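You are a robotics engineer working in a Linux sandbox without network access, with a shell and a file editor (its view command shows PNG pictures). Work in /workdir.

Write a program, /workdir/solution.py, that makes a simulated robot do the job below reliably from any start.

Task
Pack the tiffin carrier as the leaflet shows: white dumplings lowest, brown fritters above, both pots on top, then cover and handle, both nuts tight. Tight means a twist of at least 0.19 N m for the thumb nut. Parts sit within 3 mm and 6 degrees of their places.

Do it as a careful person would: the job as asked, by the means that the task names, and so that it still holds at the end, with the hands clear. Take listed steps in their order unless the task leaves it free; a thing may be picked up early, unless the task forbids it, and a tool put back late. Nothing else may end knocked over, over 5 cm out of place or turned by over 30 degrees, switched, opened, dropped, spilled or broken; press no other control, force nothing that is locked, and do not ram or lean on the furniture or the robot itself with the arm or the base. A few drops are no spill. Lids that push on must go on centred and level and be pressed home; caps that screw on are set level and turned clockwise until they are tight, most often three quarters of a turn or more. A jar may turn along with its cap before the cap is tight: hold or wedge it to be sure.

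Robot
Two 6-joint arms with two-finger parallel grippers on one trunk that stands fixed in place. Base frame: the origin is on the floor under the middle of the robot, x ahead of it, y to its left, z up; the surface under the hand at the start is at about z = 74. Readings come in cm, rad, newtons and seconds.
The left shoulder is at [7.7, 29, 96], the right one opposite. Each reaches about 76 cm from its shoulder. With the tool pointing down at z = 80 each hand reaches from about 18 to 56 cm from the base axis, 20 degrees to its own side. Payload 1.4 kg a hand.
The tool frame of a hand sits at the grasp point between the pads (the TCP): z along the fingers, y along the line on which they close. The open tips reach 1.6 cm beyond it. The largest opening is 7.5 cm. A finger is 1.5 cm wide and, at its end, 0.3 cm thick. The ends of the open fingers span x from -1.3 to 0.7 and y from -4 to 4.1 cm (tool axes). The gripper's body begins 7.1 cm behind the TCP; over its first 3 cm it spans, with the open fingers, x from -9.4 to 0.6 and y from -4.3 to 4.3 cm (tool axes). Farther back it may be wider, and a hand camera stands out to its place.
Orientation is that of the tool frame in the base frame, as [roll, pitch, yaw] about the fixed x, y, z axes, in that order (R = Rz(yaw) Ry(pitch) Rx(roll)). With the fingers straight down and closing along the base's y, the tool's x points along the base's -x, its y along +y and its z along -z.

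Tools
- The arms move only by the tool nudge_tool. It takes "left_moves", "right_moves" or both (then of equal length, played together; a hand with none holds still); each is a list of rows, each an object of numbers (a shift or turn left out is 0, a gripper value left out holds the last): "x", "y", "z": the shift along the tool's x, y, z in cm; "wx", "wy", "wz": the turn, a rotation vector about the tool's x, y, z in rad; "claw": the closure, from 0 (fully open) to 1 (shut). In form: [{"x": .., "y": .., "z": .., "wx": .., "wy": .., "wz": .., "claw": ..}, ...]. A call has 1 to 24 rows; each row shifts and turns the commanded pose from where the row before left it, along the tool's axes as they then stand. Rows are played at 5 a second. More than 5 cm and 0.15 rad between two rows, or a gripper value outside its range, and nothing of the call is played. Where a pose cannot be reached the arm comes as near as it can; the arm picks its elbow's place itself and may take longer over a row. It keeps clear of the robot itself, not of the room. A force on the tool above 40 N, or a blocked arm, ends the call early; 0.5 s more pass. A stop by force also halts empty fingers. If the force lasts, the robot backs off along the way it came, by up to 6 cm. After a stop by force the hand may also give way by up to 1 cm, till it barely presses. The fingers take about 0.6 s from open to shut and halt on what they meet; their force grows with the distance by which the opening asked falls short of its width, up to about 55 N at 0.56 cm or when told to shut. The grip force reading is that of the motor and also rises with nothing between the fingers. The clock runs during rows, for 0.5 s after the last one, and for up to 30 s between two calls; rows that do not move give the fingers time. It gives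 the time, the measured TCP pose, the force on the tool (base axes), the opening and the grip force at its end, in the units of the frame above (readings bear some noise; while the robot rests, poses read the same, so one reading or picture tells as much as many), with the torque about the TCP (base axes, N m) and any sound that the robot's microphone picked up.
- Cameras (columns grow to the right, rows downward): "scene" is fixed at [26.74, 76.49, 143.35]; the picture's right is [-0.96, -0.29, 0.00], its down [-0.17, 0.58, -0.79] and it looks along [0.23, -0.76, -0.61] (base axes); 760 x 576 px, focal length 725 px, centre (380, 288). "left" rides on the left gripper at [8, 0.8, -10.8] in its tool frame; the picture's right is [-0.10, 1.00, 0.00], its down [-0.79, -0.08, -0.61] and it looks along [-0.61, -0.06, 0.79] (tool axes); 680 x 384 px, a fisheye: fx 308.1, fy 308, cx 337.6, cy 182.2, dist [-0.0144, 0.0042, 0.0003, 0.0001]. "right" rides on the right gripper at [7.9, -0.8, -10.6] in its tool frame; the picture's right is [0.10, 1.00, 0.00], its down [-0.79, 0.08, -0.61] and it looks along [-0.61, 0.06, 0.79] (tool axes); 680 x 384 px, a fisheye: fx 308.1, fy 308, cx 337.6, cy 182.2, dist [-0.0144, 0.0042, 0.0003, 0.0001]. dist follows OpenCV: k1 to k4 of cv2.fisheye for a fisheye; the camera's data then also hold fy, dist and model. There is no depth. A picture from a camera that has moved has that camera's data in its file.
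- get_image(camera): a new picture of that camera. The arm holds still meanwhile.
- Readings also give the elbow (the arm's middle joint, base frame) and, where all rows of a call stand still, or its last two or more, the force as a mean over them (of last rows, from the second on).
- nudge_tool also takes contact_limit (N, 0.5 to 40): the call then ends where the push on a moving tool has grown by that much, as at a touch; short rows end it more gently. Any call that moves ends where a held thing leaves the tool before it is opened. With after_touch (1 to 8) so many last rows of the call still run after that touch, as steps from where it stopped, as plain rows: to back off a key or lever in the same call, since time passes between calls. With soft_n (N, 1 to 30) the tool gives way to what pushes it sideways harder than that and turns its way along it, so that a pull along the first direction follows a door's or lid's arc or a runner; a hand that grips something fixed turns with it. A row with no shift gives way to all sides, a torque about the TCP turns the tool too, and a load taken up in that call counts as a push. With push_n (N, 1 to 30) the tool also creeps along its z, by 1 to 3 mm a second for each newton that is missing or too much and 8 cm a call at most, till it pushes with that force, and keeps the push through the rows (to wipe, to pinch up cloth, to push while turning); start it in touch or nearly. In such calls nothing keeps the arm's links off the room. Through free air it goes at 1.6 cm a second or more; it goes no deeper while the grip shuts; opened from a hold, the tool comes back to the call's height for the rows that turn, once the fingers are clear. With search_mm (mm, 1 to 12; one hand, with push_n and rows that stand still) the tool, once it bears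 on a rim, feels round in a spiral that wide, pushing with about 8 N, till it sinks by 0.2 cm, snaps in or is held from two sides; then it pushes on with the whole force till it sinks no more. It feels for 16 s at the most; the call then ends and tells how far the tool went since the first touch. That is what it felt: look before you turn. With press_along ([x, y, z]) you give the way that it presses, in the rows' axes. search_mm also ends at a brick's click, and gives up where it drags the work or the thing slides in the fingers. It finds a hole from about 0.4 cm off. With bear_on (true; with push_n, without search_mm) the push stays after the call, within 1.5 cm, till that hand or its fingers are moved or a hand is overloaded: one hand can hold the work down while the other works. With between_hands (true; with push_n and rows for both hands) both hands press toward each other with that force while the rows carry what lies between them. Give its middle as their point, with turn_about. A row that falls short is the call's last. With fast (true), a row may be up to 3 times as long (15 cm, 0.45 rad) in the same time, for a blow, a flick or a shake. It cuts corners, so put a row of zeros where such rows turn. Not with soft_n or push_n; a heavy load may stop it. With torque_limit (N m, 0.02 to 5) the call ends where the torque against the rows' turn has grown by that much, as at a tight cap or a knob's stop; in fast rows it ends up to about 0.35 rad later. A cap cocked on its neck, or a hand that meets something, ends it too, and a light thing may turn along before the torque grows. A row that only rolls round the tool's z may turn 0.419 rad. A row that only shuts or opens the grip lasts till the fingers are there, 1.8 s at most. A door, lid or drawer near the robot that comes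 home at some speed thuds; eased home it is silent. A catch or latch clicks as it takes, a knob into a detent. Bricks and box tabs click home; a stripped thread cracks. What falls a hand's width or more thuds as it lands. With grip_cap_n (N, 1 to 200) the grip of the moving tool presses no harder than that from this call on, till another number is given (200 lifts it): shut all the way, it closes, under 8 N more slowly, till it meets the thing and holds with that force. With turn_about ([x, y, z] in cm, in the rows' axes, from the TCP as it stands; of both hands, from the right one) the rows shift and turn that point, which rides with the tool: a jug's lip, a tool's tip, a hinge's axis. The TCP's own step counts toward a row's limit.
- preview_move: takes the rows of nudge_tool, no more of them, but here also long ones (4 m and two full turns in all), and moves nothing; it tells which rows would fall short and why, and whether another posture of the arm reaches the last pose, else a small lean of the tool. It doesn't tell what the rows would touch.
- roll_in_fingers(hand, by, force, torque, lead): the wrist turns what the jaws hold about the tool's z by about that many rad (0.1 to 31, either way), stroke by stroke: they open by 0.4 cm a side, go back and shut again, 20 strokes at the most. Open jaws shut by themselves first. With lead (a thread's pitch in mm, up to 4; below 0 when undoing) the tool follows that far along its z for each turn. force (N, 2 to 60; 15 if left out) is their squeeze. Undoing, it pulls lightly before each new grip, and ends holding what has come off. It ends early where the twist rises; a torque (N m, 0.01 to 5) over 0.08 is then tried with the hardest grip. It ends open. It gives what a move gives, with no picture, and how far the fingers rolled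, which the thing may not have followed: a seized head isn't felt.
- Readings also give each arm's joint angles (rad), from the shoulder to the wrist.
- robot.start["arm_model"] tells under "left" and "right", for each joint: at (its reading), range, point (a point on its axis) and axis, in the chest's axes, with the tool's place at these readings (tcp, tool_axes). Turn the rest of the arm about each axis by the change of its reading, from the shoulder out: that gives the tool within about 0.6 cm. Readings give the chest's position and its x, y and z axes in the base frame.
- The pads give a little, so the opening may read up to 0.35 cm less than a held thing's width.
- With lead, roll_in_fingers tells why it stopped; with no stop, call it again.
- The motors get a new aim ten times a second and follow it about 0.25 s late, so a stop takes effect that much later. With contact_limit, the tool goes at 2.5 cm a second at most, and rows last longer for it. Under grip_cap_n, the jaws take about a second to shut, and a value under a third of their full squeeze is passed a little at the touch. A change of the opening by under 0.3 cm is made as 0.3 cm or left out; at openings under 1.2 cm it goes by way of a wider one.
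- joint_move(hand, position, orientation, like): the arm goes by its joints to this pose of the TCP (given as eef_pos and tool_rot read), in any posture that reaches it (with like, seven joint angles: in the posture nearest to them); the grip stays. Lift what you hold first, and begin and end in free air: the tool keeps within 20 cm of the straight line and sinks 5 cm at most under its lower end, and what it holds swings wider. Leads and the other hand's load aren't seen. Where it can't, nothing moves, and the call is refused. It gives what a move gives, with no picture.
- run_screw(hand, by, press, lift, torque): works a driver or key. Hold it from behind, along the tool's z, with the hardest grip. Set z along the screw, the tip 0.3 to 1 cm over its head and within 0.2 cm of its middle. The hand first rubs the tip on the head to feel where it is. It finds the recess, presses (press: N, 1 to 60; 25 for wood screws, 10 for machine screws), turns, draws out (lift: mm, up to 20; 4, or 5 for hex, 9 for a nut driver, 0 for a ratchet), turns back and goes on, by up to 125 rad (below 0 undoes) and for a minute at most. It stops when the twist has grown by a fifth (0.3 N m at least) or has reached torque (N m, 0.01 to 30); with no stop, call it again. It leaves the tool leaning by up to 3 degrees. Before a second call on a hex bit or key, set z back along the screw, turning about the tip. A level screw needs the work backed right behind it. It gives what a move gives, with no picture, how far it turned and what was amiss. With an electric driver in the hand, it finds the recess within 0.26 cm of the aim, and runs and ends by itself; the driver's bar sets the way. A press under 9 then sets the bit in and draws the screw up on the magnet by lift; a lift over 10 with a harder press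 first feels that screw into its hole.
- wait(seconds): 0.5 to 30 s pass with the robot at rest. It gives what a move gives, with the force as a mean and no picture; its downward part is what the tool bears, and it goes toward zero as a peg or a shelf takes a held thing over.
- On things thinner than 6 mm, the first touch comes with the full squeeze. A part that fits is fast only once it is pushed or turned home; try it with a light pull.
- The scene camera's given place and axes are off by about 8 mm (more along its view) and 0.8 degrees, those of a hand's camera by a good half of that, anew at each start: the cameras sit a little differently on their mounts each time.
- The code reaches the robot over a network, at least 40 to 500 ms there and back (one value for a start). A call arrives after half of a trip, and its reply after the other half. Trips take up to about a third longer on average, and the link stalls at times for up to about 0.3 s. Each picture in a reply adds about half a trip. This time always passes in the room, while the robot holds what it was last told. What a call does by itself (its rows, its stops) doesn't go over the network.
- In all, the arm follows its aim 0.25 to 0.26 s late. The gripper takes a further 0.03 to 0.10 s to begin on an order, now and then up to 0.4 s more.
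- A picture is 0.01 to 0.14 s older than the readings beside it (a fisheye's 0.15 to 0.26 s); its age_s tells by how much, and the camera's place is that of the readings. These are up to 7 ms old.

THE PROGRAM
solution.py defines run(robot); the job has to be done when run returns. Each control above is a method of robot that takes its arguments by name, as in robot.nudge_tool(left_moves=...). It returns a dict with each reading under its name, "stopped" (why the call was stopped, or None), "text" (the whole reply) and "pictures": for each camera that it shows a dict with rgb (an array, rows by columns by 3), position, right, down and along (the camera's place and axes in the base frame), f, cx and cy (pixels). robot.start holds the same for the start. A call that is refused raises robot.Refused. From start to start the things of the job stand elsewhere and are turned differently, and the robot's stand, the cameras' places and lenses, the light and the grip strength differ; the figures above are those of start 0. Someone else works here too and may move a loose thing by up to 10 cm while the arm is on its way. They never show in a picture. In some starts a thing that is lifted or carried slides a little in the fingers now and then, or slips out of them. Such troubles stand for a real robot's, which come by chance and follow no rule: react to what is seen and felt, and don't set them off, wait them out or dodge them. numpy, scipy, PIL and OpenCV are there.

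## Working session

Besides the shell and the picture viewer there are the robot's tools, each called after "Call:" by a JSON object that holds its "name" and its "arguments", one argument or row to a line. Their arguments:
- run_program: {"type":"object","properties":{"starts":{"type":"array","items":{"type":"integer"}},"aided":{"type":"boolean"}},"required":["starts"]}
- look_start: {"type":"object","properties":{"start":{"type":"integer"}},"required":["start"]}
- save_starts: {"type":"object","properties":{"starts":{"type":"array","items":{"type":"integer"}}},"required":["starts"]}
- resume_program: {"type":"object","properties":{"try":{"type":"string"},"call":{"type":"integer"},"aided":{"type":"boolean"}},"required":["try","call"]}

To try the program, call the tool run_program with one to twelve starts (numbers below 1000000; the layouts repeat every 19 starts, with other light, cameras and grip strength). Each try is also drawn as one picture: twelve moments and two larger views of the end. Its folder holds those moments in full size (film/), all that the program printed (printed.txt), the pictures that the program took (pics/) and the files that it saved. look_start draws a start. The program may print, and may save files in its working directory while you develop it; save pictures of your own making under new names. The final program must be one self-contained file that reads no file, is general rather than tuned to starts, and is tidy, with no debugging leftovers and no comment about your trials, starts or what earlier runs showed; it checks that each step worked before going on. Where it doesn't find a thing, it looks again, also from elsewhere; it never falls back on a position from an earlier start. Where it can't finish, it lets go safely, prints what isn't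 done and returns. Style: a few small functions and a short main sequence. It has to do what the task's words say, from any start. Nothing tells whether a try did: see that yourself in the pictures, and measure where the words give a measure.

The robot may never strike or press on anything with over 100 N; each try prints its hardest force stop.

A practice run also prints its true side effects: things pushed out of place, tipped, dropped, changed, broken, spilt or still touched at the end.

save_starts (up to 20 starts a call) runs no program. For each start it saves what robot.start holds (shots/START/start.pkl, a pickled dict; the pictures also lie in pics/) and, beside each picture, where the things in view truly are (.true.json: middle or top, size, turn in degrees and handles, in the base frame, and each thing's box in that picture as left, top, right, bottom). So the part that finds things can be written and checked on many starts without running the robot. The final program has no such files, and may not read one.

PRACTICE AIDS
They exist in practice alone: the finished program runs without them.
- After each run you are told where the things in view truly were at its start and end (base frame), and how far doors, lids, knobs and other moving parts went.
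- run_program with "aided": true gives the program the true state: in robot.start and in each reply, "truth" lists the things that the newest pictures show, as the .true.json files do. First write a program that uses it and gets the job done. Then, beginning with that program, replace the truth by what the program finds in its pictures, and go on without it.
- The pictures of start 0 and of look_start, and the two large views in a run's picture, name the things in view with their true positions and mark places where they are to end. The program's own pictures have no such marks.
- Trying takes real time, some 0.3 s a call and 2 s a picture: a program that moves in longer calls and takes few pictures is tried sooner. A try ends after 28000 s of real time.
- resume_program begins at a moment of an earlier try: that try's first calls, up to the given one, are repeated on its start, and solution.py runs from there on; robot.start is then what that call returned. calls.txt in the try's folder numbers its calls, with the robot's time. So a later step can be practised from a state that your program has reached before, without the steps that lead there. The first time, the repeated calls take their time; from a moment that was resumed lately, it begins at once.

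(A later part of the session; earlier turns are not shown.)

View /workdir/tmp/sheet.png

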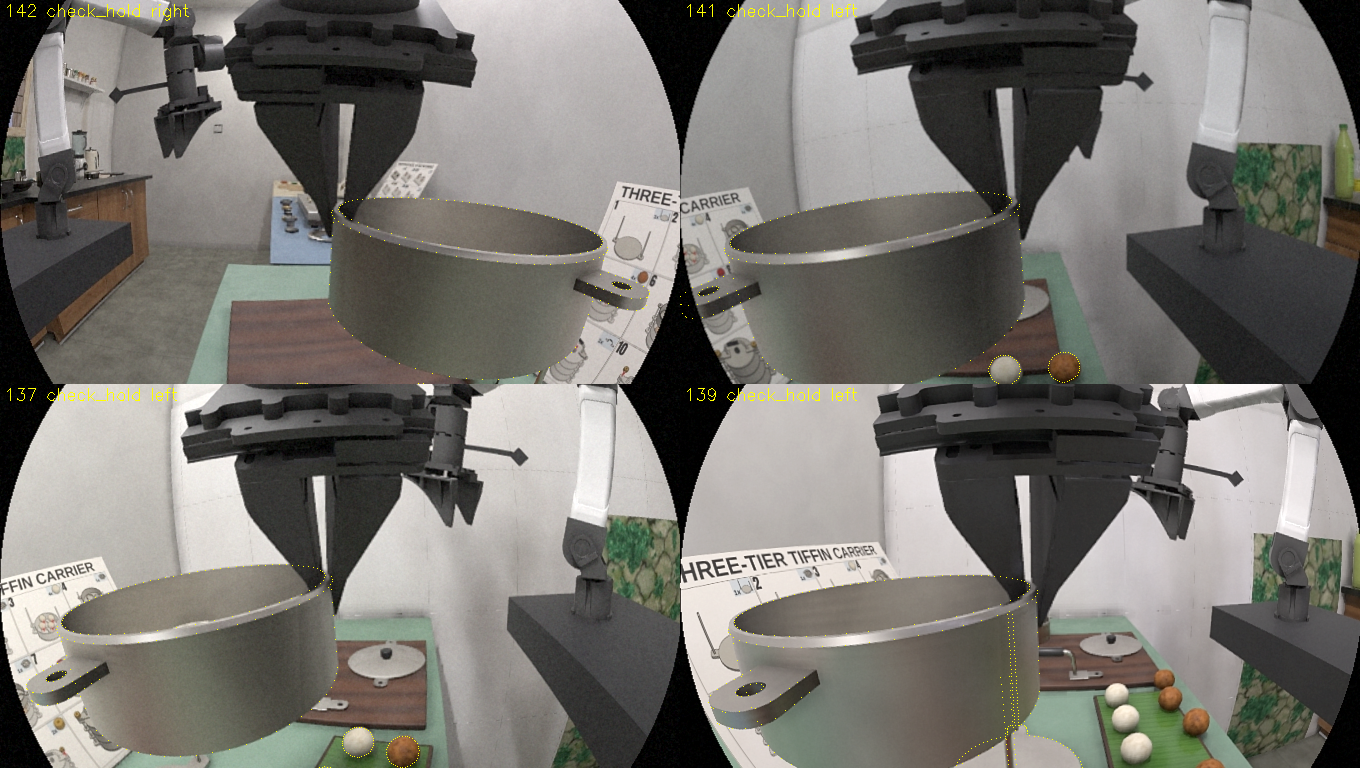

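```bash
cd /workdir; sed -n '/step 3 done/,/step 4 done/p' runs/044_start4/out.txt | grep -v "   seen" | cut -c1-230 | sed 's/np.float64//g'; echo; sed -n '/step 5 done/,/step 6 done/p' runs/044_start13/out.txt | grep -v "   seen" | cut -c1-230
```

```text
==== step 3 done, call 664 t 893.0 cpu 85 wall 1157
snap 668 897.0 study_rods r [ 46.3 -15.8  93.3] 7.5
   rods by [ 0.05 -0.1   0.   -0.    0.01  0.47] 0.84 92
   seated? four-well tier [ 0.01  0.05  8.93  0.81  0.45 -1.83] 0.4
  bring four-well tier [55.45 19.74 75.05] left 1.3 [56 17] [0.2 1. ] [0.7 0.3] meet 1.9
snap 674 906.8 pick l [53.3 13.  84.8] 2.61 fourer[54.8,19.8,77.5]y-10t0
   refit four-well tier [55.16 19.83 75.16] by [-0.3   0.03  0.11  0.22  0.12  0.21] 0.94
snap 685 917.3 check_hold l [54.6 12.8 83.1] 0.24 fourer[54.7,19.6,81.4]y-9t1
   hold four-well tier 0.24 [55.   19.64 79.01] 1.3 by [-0.15 -0.1   0.08  1.01  0.34  0.96] 0.92
snap 692 929.4 check_hold l [49.1 -2.9 96.7] 0.24 fourer[55.2,-1.4,94.7]y-82t0
   hold four-well tier 0.24 [55.64 -1.42 92.36] 0.4 by [ 0.01  0.   -0.    0.02 -0.06 -0.07] 0.93
   rods by [ 0.02 -0.1  -0.    0.    0.    0.24] 0.5 10
   rods by [ 0.11 -0.29  0.   -0.   -0.   -2.61] 0.67 43
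   travel spare -0.2 1 left [49.09 -2.88 96.65] [ 45.21 -16.41  96.85]
snap 701 940.5 check_hold l [ 45.1 -16.4  92.8] 0.24 fourer[51.3,-15.2,90.9]y-85t0
   hold four-well tier 0.24 [ 51.78 -15.28  88.54] 0.1 by [ 0.01  0.   -0.   -0.04 -0.05 -0.04] 0.92
   rods by [ 0.03 -0.02 -0.    0.    0.    0.05] 0.1 4
   holes [[8.37, -0.02, 0.17], [-8.43, -0.04, 0.18]] lag [-0.1  1.  -1.   0.7 -0.1  0.1]
   holes [[8.5, 0.05, -0.12], [-8.3, 0.05, -0.22]] lag [ 0.1  1.3 -0.9  1.2 -0.   0.1]
   holes [[8.5, 0.05, -0.12], [-8.3, 0.05, -0.22]] lag [ 0.1  1.3 -0.9  1.2 -0.   0.1]
   holes [[8.58, 0.09, -0.31], [-8.22, 0.11, -0.43]] lag [-0.   1.2 -0.1  1.7  0.1  0.3]
   holes [[8.58, 0.09, -0.31], [-8.22, 0.11, -0.43]] lag [-0.   1.2 -0.1  1.7  0.1  0.3]
   holes [[8.56, 0.12, -0.25], [-8.24, 0.16, -0.36]] lag [-0.2  1.2  0.4  1.2  0.1  0.4]
   holes [[8.56, 0.12, -0.25], [-8.24, 0.16, -0.36]] lag [-0.2  1.2  0.4  1.2  0.1  0.4]
   holes [[8.16, -0.6, -1.83], [-8.63, -0.3, -1.52]] lag [ 0.   0.6 -0.4  0.2  0.7  1.1]
   holes [[8.36, -0.42, -2.49], [-8.44, -0.2, -2.49]] lag [-0.1  1.2  1.3 -1.3  0.6  0.7]
   holes [[8.36, -0.42, -2.49], [-8.44, -0.2, -2.49]] lag [-0.1  1.2  1.3 -1.3  0.6  0.7]
   holes [[8.32, -0.39, -2.81], [-8.48, -0.19, -2.76]] lag [ 0.   0.9 -0.1  0.2  0.5  0.8]
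   holes [[8.32, -0.39, -2.81], [-8.48, -0.19, -2.76]] lag [ 0.   0.9 -0.1  0.2  0.5  0.8]
   holes [[8.19, -0.46, -4.04], [-8.61, -0.34, -3.78]] lag [-0.  -0.2  0.6 -0.4  0.4  0.4]
   holes [[8.31, -0.43, -5.75], [-8.48, -0.3, -5.67]] lag [-0.   0.8  0.5 -0.4  0.5  0.4]
   holes [[8.25, -0.49, -8.59], [-8.55, -0.38, -8.41]] lag [-0.1  0.4  0.6 -0.6  0.3  0.3]
snap 723 991.7 study_rods r [ 45.7 -15.9  93.5] 7.5
   rods by [-0.28  0.11 -0.    0.    0.    0.63] 0.81 96
   seated? four-well tier [ 0.28 -0.68 -0.07  0.11 -0.   -0.85] 0.84
   from stack call 723
Trouble with the middle tier: the four-well tier does not sit right.
snap 780 1083.8 study_rods r [ 45.7 -15.6  93.5] 7.5
   rods by [-0.01  0.03 -0.   -0.    0.    0.36] 0.83 95
   seated? four-well tier [ 0.13 -0.31 -0.27 -0.22 -0.51 -0.56] 0.63
  bring four-well tier [ 51.68 -15.13  79.13] right 0.5 [43  0] [0.5 0.9] [0.3 0.3] meet 2.3
snap 787 1098.1 pick r [ 46.6 -10.4  89.1] 2.7 tiffer[51.6,-15.2,82.5]y-81t0 fourer[50.9,-15.3,81.7]y-86t0
   refit four-well tier [ 51.31 -15.32  79.39] by [ 0.17 -0.39  0.25  0.3   0.29 -0.87] 0.92
snap 797 1108.2 check_hold r [ 46.9 -10.1  92.9] 0.18 fourer[51.0,-15.2,91.2]y-85t0
   hold four-well tier 0.18 [ 51.35 -15.21  88.9 ] 0.2 by [-0.13 -0.01  0.01 -0.14  0.11  1.09] 0.86
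snap 802 1114.9 check_hold r [ 51.9 -23.1  97. ] 0.18 fourer[56.0,-28.2,95.3]y-85t0
   hold four-well tier 0.18 [ 56.34 -28.24  92.95] 0.3 by [ 0.    0.   -0.01 -0.03 -0.03 -0.05] 0.86
   rods by [-0.03 -0.25  0.    0.    0.    0.89] 0.68 69
snap 810 1124.6 check_hold r [ 47.1 -10.   93. ] 0.18 fourer[51.3,-15.0,91.3]y-84t0
   hold four-well tier 0.18 [ 51.68 -14.98  88.92] 0.2 by [-0.   -0.01  0.   -0.01  0.03  0.06] 0.85
   rods by [-0.05  0.17 -0.   -0.01 -0.01  0.03] 0.75 16
   holes [[8.37, 0.04, 0.38], [-8.43, -0.0, 0.31]] lag [0.1 0.5 0.2 0.1 0.2 0.2]
   holes [[8.39, -0.04, -0.09], [-8.41, -0.03, -0.1]] lag [ 0.2  0.9  0.4 -0.1 -0.   0.2]
   holes [[8.39, -0.04, -0.09], [-8.41, -0.03, -0.1]] lag [ 0.2  0.9  0.4 -0.1 -0.   0.2]
   holes [[8.34, -0.04, -0.23], [-8.46, 0.05, -0.16]] lag [-0.   1.2  0.4  0.6 -0.2  0. ]
   holes [[8.34, -0.04, -0.23], [-8.46, 0.05, -0.16]] lag [-0.   1.2  0.4  0.6 -0.2  0. ]
   holes [[8.32, 0.21, -0.24], [-8.48, 0.36, -0.18]] lag [-0.   1.1  0.6  1.1 -0.4 -0.1]
   holes [[8.32, 0.21, -0.24], [-8.48, 0.36, -0.18]] lag [-0.   1.1  0.6  1.1 -0.4 -0.1]
   holes [[8.27, 0.39, -0.17], [-8.53, 0.56, -0.14]] lag [-0.1  0.9  1.   1.2 -0.7 -0.1]
snap 821 1147.5 check_hold r [47.3 -9.9 92.7] 0.18 fourer[51.5,-15.0,91.0]y-84t0
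   hold four-well tier 0.18 [ 51.81 -14.98  88.7 ] 0.3 by [-0.    0.    0.    0.05 -0.02 -0.03] 0.86
   rods by [ 0.03  0.03 -0.   -0.    0.   -0.06] 0.75 15
   holes [[8.47, -0.02, 0.25], [-8.33, -0.01, 0.19]] lag [-0.1  0.3  0.1  0.3 -0.2 -0.1]
   holes [[8.43, -0.03, -0.13], [-8.37, -0.04, -0.16]] lag [-0.   0.5  0.5 -0.2 -0.4  0.1]
   holes [[8.43, -0.03, -0.13], [-8.37, -0.04, -0.16]] lag [-0.   0.5  0.5 -0.2 -0.4  0.1]
   holes [[8.37, 0.05, -0.19], [-8.43, 0.06, -0.15]] lag [-0.1  0.9  0.5  0.5 -0.5  0.1]
   holes [[8.37, 0.05, -0.19], [-8.43, 0.06, -0.15]] lag [-0.1  0.9  0.5  0.5 -0.5  0.1]
   holes [[8.26, 0.34, -0.26], [-8.54, 0.36, -0.15]] lag [ 0.   0.6  0.9  0.9 -0.4  0. ]
   holes [[8.26, 0.34, -0.26], [-8.54, 0.36, -0.15]] lag [ 0.   0.6  0.9  0.9 -0.4  0. ]
   holes [[8.38, 0.4, -0.27], [-8.42, 0.48, -0.15]] lag [ 0.1  0.7  0.7  1.3 -0.5  0. ]
snap 838 1175.5 check_hold r [47.3 -9.9 92.8] 0.18 fourer[51.5,-15.0,91.1]y-84t0
   hold four-well tier 0.18 [ 51.86 -14.95  88.72] 0.0 by [-0.    0.   -0.    0.02  0.03  0.09] 0.9
   rods by [-0.06 -0.03  0.    0.   -0.    0.11] 0.65 13
   holes [[8.44, -0.06, 0.32], [-8.36, -0.0, 0.29]] lag [ 0.   0.4 -0.2  0.4 -0.2 -0.2]
   holes [[8.39, 0.07, -0.11], [-8.41, 0.06, -0.14]] lag [-0.   0.7  0.1  0.4 -0.5 -0.1]
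   holes [[8.39, 0.07, -0.11], [-8.41, 0.06, -0.14]] lag [-0.   0.7  0.1  0.4 -0.5 -0.1]
   holes [[8.32, 0.05, -0.18], [-8.48, 0.05, -0.15]] lag [-0.   0.9  0.4  0.5 -0.5 -0.1]
   holes [[8.32, 0.05, -0.18], [-8.48, 0.05, -0.15]] lag [-0.   0.9  0.4  0.5 -0.5 -0.1]
   holes [[8.2, 0.38, -0.24], [-8.6, 0.4, -0.15]] lag [ 0.1  0.6  0.8  1.1 -0.5 -0.2]
   holes [[8.2, 0.38, -0.24], [-8.6, 0.4, -0.15]] lag [ 0.1  0.6  0.8  1.1 -0.5 -0.2]
   holes [[8.41, 0.51, -0.39], [-8.38, 0.65, -0.47]] lag [-0.   0.2  0.7  1.6 -1.3 -0.3]
snap 851 1200.4 check_hold r [47.3 -9.9 92.9] 0.18 fourer[51.5,-14.9,91.2]y-84t0
   hold four-well tier 0.18 [ 51.91 -14.94  88.84] 0.1 by [ 0.    0.   -0.   -0.02 -0.01 -0.05] 0.85
   rods by [-0.1  -0.12  0.    0.    0.    0.21] 0.7 14
   holes [[8.37, 0.04, 0.19], [-8.43, 0.03, 0.27]] lag [ 0.4  0.1  0.2  0.1 -0.1 -0. ]
   holes [[8.41, 0.0, -0.21], [-8.39, -0.0, -0.15]] lag [0.3 0.5 0.3 0.1 0.1 0. ]
   holes [[8.41, 0.0, -0.21], [-8.39, -0.0, -0.15]] lag [0.3 0.5 0.3 0.1 0.1 0. ]
   holes [[8.37, -0.1, -0.15], [-8.43, 0.01, -0.14]] lag [ 0.2  1.1  0.2  0.7 -0.7 -0.3]
   holes [[8.37, -0.1, -0.15], [-8.43, 0.01, -0.14]] lag [ 0.2  1.1  0.2  0.7 -0.7 -0.3]
   holes [[8.22, 0.06, -0.13], [-8.58, 0.11, -0.13]] lag [ 0.1  0.8  0.7  0.5 -0.7 -0.2]
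   holes [[8.22, 0.06, -0.13], [-8.58, 0.11, -0.13]] lag [ 0.1  0.8  0.7  0.5 -0.7 -0.2]
   holes [[8.11, 0.2, -0.13], [-8.69, 0.28, -0.14]] lag [-0.1  0.6  0.8  0.9 -1.  -0.4]
   from stack/thread call 859
Trouble with the middle tier: the four-well tier does not go onto the rods.
snap 872 1239.9 check_hold r [27.5 13.3 83.1] 0.18 fourer[33.9,14.1,81.4]y-30t0
   hold four-well tier 0.18 [34.29 14.07 79.1 ] 0.5 by [-0.   -0.   -0.01 -0.02 -0.09 -0.04] 0.92
snap 935 1347.3 study_rods r [ 45.8 -16.6  93.5] 7.46
   rods by [-0.35 -0.03 -0.    0.   -0.    0.56] 0.86 95
   seated? four-well tier [ -0.24  -0.16   9.11  -0.63   2.65 -30.46] 0.34
  bring four-well tier [34.03 13.96 75.11] right 0.5 [43  0] [0.1 0.9] [0.2 0.3] meet 1.8
snap 944 1363.2 pick r [27.5 12.4 85.4] 2.59 fourer[33.6,14.0,77.5]y-30t0
   refit four-well tier [34.01 13.97 75.18] by [-0.02 -0.01  0.07  0.71 -0.28 -0.17] 0.9
snap 952 1370.9 check_hold r [27.  13.4 82.9] 0.19 fourer[33.4,14.2,81.1]y-28t0
   hold four-well tier 0.19 [33.78 14.19 78.84] 0.5 by [-0.2   0.13  0.04  0.25 -0.37  2.08] 0.91
snap 958 1383.7 check_hold r [ 51.3 -23.9  97.2] 0.19 fourer[55.8,-28.6,95.4]y-80t0
   hold four-well tier 0.19 [ 56.18 -28.6   93.06] 0.3 by [ 0.    0.    0.   -0.05  0.11 -0.01] 0.84
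   rods by [-0.04  0.04 -0.    0.   -0.   -0.16] 0.77 66
snap 966 1393.3 check_hold r [ 47.  -10.4  92.7] 0.19 fourer[51.4,-15.2,91.0]y-80t0
   hold four-well tier 0.19 [ 51.75 -15.24  88.64] 0.2 by [ 0.   -0.    0.   -0.03  0.01 -0.  ] 0.89
   rods by [ 0.11 -0.06  0.    0.    0.01 -0.16] 0.75 15
   holes [[8.39, -0.06, 0.07], [-8.41, -0.03, 0.08]] lag [-0.  -0.1  0.1  0.1  0.   0. ]
   holes [[8.38, -0.04, -0.41], [-8.42, -0.05, -0.36]] lag [-0.   0.2  0.   0.3  0.1  0.1]
   holes [[8.38, -0.04, -0.41], [-8.42, -0.05, -0.36]] lag [-0.   0.2  0.   0.3  0.1  0.1]
   holes [[8.38, -0.15, -1.02], [-8.42, -0.18, -0.99]] lag [-0.1  0.1  0.1  0.5  0.   0.2]
   holes [[8.37, -0.05, -3.37], [-8.43, -0.09, -3.32]] lag [-0.   0.5  0.4  0.1 -0.   0.2]
   holes [[8.39, -0.07, -5.77], [-8.41, -0.08, -5.72]] lag [-0.   0.5  0.4 -0.  -0.1  0.2]
   holes [[8.35, -0.01, -7.88], [-8.45, -0.06, -7.8]] lag [ 0.1  1.   0.4 -0.3  0.1  0.3]
snap 984 1417.4 study_rods r [ 45.8 -16.   93.3] 1.39
   rods by [ 0.04  0.05 -0.    0.    0.01 -0.04] 0.86 95
   seated? four-well tier [-0.   -0.06 -0.04  0.24 -0.02  0.45] 0.83
==== step 4 done, call 985 t 1419.4 cpu 147 wall 1768

==== step 5 done, call 820 t 1195.9 cpu 108 wall 1405
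snap 824 1200.1 study_rods r [48.1 -7.2 93.1] 7.49
   rods by [ 0.02  0.02 -0.    0.    0.01  0.07] 0.86 92
   seated? two-well tier [ -0.06  -0.06   4.14   1.57   1.12 -29.44] 0.34
  bring two-well tier [ 54.09 -42.62  75.04] right 0.6 [42  2] [inf 0.5] [0.2 0.3] meet inf
snap 831 1212.7 pick r [ 48.7 -38.2  84.9] 2.68 two-er[54.0,-43.2,77.5]y-82t0
   refit two-well tier [ 54.01 -42.62  75.15] by [-0.01 -0.08  0.11  0.39  0.32  0.38] 0.82
snap 843 1224.9 check_hold r [ 49.5 -37.4  83.4] 0.25 two-er[54.0,-43.2,81.4]y-82t0
   hold two-well tier 0.25 [ 53.96 -42.54  79.05] 0.3 by [-0.04 -0.1   0.05  0.09 -0.25 -0.31] 0.86
snap 848 1233.1 check_hold r [ 56.5 -14.2  96.8] 0.25 two-er[60.5,-20.5,94.7]y-89t0
   hold two-well tier 0.25 [ 60.3  -19.76  92.38] 0.2 by [ 0.    0.01  0.    0.04 -0.02 -0.09] 0.82
   rods by [-0.08 -0.09 -0.    0.   -0.   -0.01] 0.85 40
snap 855 1242.1 check_hold r [50.3 -1.3 93.1] 0.18 two-er[54.3,-7.6,90.7]y-92t1
   hold two-well tier 0.18 [54.17 -6.74 88.42] 0.9 by [-0.21  0.12 -0.28 -0.73  0.53 -6.41] 0.63
   rods by [ 0.1   0.02 -0.    0.    0.01 -0.13] 0.96 27
   holes [[8.43, 0.01, 0.35], [-8.37, -0.02, 0.33]] lag [-0.3  0.1 -0.4  0.6 -0.4  0.1]
   holes [[8.38, -0.03, -0.06], [-8.42, -0.06, -0.04]] lag [-0.4  0.5 -0.1  0.4 -0.4  0.2]
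   holes [[8.38, -0.03, -0.06], [-8.42, -0.06, -0.04]] lag [-0.4  0.5 -0.1  0.4 -0.4  0.2]
   holes [[8.45, 0.0, -0.21], [-8.35, 0.08, -0.17]] lag [-0.1  0.3  0.7  0.4 -0.6  0.1]
   holes [[8.45, 0.0, -0.21], [-8.35, 0.08, -0.17]] lag [-0.1  0.3  0.7  0.4 -0.6  0.1]
   holes [[8.52, 0.01, -0.23], [-8.28, 0.15, -0.19]] lag [-0.1  0.6  0.4  0.7 -0.8 -0. ]
   holes [[8.52, 0.01, -0.23], [-8.28, 0.15, -0.19]] lag [-0.1  0.6  0.4  0.7 -0.8 -0. ]
   holes [[8.52, -0.18, -0.28], [-8.28, 0.05, -0.18]] lag [-0.2  0.6  0.4  0.5 -0.7 -0.5]
snap 866 1266.1 check_hold r [49.5 -2.  93.3] 0.18 two-er[54.1,-7.8,91.0]y-86t1
   hold two-well tier 0.18 [53.98 -7.01 88.72] 0.2 by [ 0.01 -0.    0.01 -0.06 -0.1   0.02] 0.59
   rods by [-0.36  0.11  0.   -0.   -0.    0.25] 0.86 21
   holes [[8.38, -0.0, 0.22], [-8.42, -0.05, 0.15]] lag [ 0.1  0.3  0.3  0.  -0.2  0.2]
   holes [[8.32, 0.09, -0.18], [-8.48, 0.06, -0.19]] lag [ 0.1  0.4  0.8  0.  -0.4  0.4]
   holes [[8.32, 0.09, -0.18], [-8.48, 0.06, -0.19]] lag [ 0.1  0.4  0.8  0.  -0.4  0.4]
   holes [[8.39, 0.06, -0.24], [-8.41, 0.1, -0.22]] lag [ 0.   1.1  0.5  0.9 -0.8  0.4]
   holes [[8.39, 0.06, -0.24], [-8.41, 0.1, -0.22]] lag [ 0.   1.1  0.5  0.9 -0.8  0.4]
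   holes [[8.42, 0.16, -0.22], [-8.38, 0.34, -0.22]] lag [-0.1  0.8  0.9  1.  -1.3  0.1]
   holes [[8.42, 0.16, -0.22], [-8.38, 0.34, -0.22]] lag [-0.1  0.8  0.9  1.  -1.3  0.1]
   holes [[8.47, 0.39, -0.25], [-8.33, 0.64, -0.33]] lag [-0.1  0.7  0.6  1.8 -1.9  0.2]
snap 879 1291.7 check_hold r [49.6 -1.6 93.2] 0.18 two-er[54.3,-7.4,90.9]y-85t1
   hold two-well tier 0.18 [54.01 -6.51 88.67] 0.4 by [-0.07 -0.18  0.02  0.14 -0.44 -0.17] 0.58
   rods by [ 0.37 -0.13 -0.    0.    0.01 -0.31] 0.7 17
   holes [[8.41, 0.05, 0.28], [-8.39, -0.01, 0.32]] lag [-0.  -0.3  0.2 -0.1 -0.   0.3]
   holes [[8.41, 0.09, -0.06], [-8.38, 0.12, 0.03]] lag [ 0.1  0.2  0.4  0.1 -0.1  0.3]
   holes [[8.41, 0.09, -0.06], [-8.38, 0.12, 0.03]] lag [ 0.1  0.2  0.4  0.1 -0.1  0.3]
   holes [[8.52, -0.09, -0.07], [-8.28, 0.05, -0.01]] lag [-0.1  0.5  0.4  0.5 -0.5  0.2]
   holes [[8.52, -0.09, -0.07], [-8.28, 0.05, -0.01]] lag [-0.1  0.5  0.4  0.5 -0.5  0.2]
   holes [[8.56, -0.05, -0.08], [-8.24, 0.17, -0.11]] lag [-0.   0.2  0.8  0.4 -1.   0.1]
   holes [[8.56, -0.05, -0.08], [-8.24, 0.17, -0.11]] lag [-0.   0.2  0.8  0.4 -1.   0.1]
   holes [[8.61, -0.26, -0.16], [-8.19, 0.02, -0.24]] lag [-0.2  0.5  0.3  0.5 -1.3 -0.2]
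snap 890 1315.5 check_hold r [49.7 -2.1 93.5] 0.18 two-er[54.3,-7.8,91.2]y-86t1
   hold two-well tier 0.18 [54.06 -7.19 88.84] 1.5 by [ 0.22  0.03 -0.08  0.91  0.96  4.09] 0.9
   rods by [-0.44  0.21 -0.   -0.   -0.    0.49] 0.8 19
   holes [[8.44, 0.03, 0.29], [-8.36, 0.05, 0.25]] lag [ 0.3  0.2 -0.   0.4 -0.   0.2]
   holes [[8.27, -0.13, -0.15], [-8.53, -0.19, -0.15]] lag [ 0.2  0.5  0.4 -0.  -0.1  0.2]
   holes [[8.27, -0.13, -0.15], [-8.53, -0.19, -0.15]] lag [ 0.2  0.5  0.4 -0.  -0.1  0.2]
   holes [[8.2, -0.11, -0.24], [-8.6, -0.1, -0.19]] lag [ 0.1  0.8  0.5  0.6 -0.4  0.1]
   holes [[8.2, -0.11, -0.24], [-8.6, -0.1, -0.19]] lag [ 0.1  0.8  0.5  0.6 -0.4  0.1]
   holes [[8.16, 0.01, -0.15], [-8.64, 0.12, -0.08]] lag [ 0.1  0.6  1.2  0.5 -0.7 -0.1]
   holes [[8.16, 0.01, -0.15], [-8.64, 0.12, -0.08]] lag [ 0.1  0.6  1.2  0.5 -0.7 -0.1]
   holes [[8.23, -0.04, -0.26], [-8.57, 0.14, -0.2]] lag [ 0.1  0.6  0.5  1.1 -0.9 -0.3]
   from stack/thread call 897
Trouble with the top tier: the two-well tier does not go onto the rods.
snap 909 1353.9 check_hold r [ 50.6 -33.3  83.7] 0.18 two-er[51.2,-40.8,81.4]y-121t0 carrle[49.7,-24.2,78.0]y-3t0
   hold two-well tier 0.18 [ 51.13 -40.09  79.05] 0.4 by [-0.01 -0.01 -0.02 -0.09  0.07  0.02] 0.83
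snap 975 1463.4 study_rods r [48.4 -7.1 93.6] 7.49
   rods by [-0.   -0.13 -0.    0.    0.01 -0.08] 0.86 84
   seated? two-well tier [ -0.22  -0.15   4.27   1.41   0.14 -21.96] 0.41
  bring two-well tier [ 50.95 -40.09  75.09] right 0.5 [10  1] [inf 0.5] [0.1 0.3] meet inf
snap 981 1472.3 pick r [ 47.5 -33.9  85.1] 2.59 two-er[50.9,-40.7,77.5]y-121t0
   refit two-well tier [ 50.92 -40.12  75.12] by [-0.04  0.    0.03 -0.48 -0.06  0.03] 0.79
snap 990 1481.8 check_hold r [ 48.7 -33.7  83. ] 0.34 two-er[51.4,-40.7,81.4]y-119t1 carrle[49.7,-24.2,78.0]y-3t0
   hold two-well tier 0.34 [ 51.38 -40.    78.96] 0.9 by [ 0.26 -0.15  0.12 -0.54  0.38  2.78] 0.85
snap 996 1490.6 check_hold r [ 55.  -15.5  96.4] 0.34 two-er[60.5,-20.5,94.7]y-90t0
   hold two-well tier 0.34 [ 60.31 -19.79  92.34] 0.2 by [-0.01 -0.02 -0.   -0.05  0.1  -0.08] 0.88
   rods by [ 0.01 -0.02 -0.   -0.    0.   -0.09] 0.87 60
snap 1002 1498.4 check_hold r [48.8 -2.8 92.9] 0.34 two-er[54.5,-7.7,91.0]y-90t0
   hold two-well tier 0.34 [54.12 -7.01 88.72] 0.4 by [ 0.    0.01  0.01 -0.02  0.01 -0.06] 0.89
   rods by [-0.01  0.    0.   -0.   -0.    0.01] 0.65 15
   holes [[-8.42, -0.0, 0.18], [8.38, 0.01, 0.17]] lag [ 0.1 -0.4  0.3  0.1 -0.1  0.1]
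   holes [[-8.38, -0.04, -0.07], [8.42, -0.09, -0.1]] lag [ 0.1  0.2  0.2  0.2 -0.2  0. ]
   holes [[-8.38, -0.04, -0.07], [8.42, -0.09, -0.1]] lag [ 0.1  0.2  0.2  0.2 -0.2  0. ]
   holes [[-8.33, -0.12, -0.57], [8.47, -0.15, -0.53]] lag [ 0.   0.1  0.1  0.7 -0.4  0.2]
   holes [[-8.33, -0.12, -0.57], [8.47, -0.15, -0.53]] lag [ 0.   0.1  0.1  0.7 -0.4  0.2]
   holes [[-8.35, -0.04, -0.83], [8.45, -0.12, -0.81]] lag [ 0.1  0.1  0.6  0.4 -0.5  0. ]
   holes [[-8.33, -0.03, -2.06], [8.47, -0.12, -2.03]] lag [-0.   0.5  0.8 -0.2 -0.5 -0.1]
   holes [[-8.33, -0.03, -3.62], [8.47, -0.09, -3.58]] lag [-0.   0.4  0.6 -0.  -0.4  0. ]
snap 1019 1527.1 study_rods r [48.1 -7.1 93.8] 1.46 two-er[54.3,-7.6,86.3]y-90t0
   rods by [ 0.01  0.03  0.   -0.    0.01 -0.14] 0.91 85
   seated? two-well tier [ 0.03 -0.07 -0.07  0.18 -0.08 -0.19] 0.8
==== step 6 done, call 1020 t 1529.0 cpu 134 wall 1798
```

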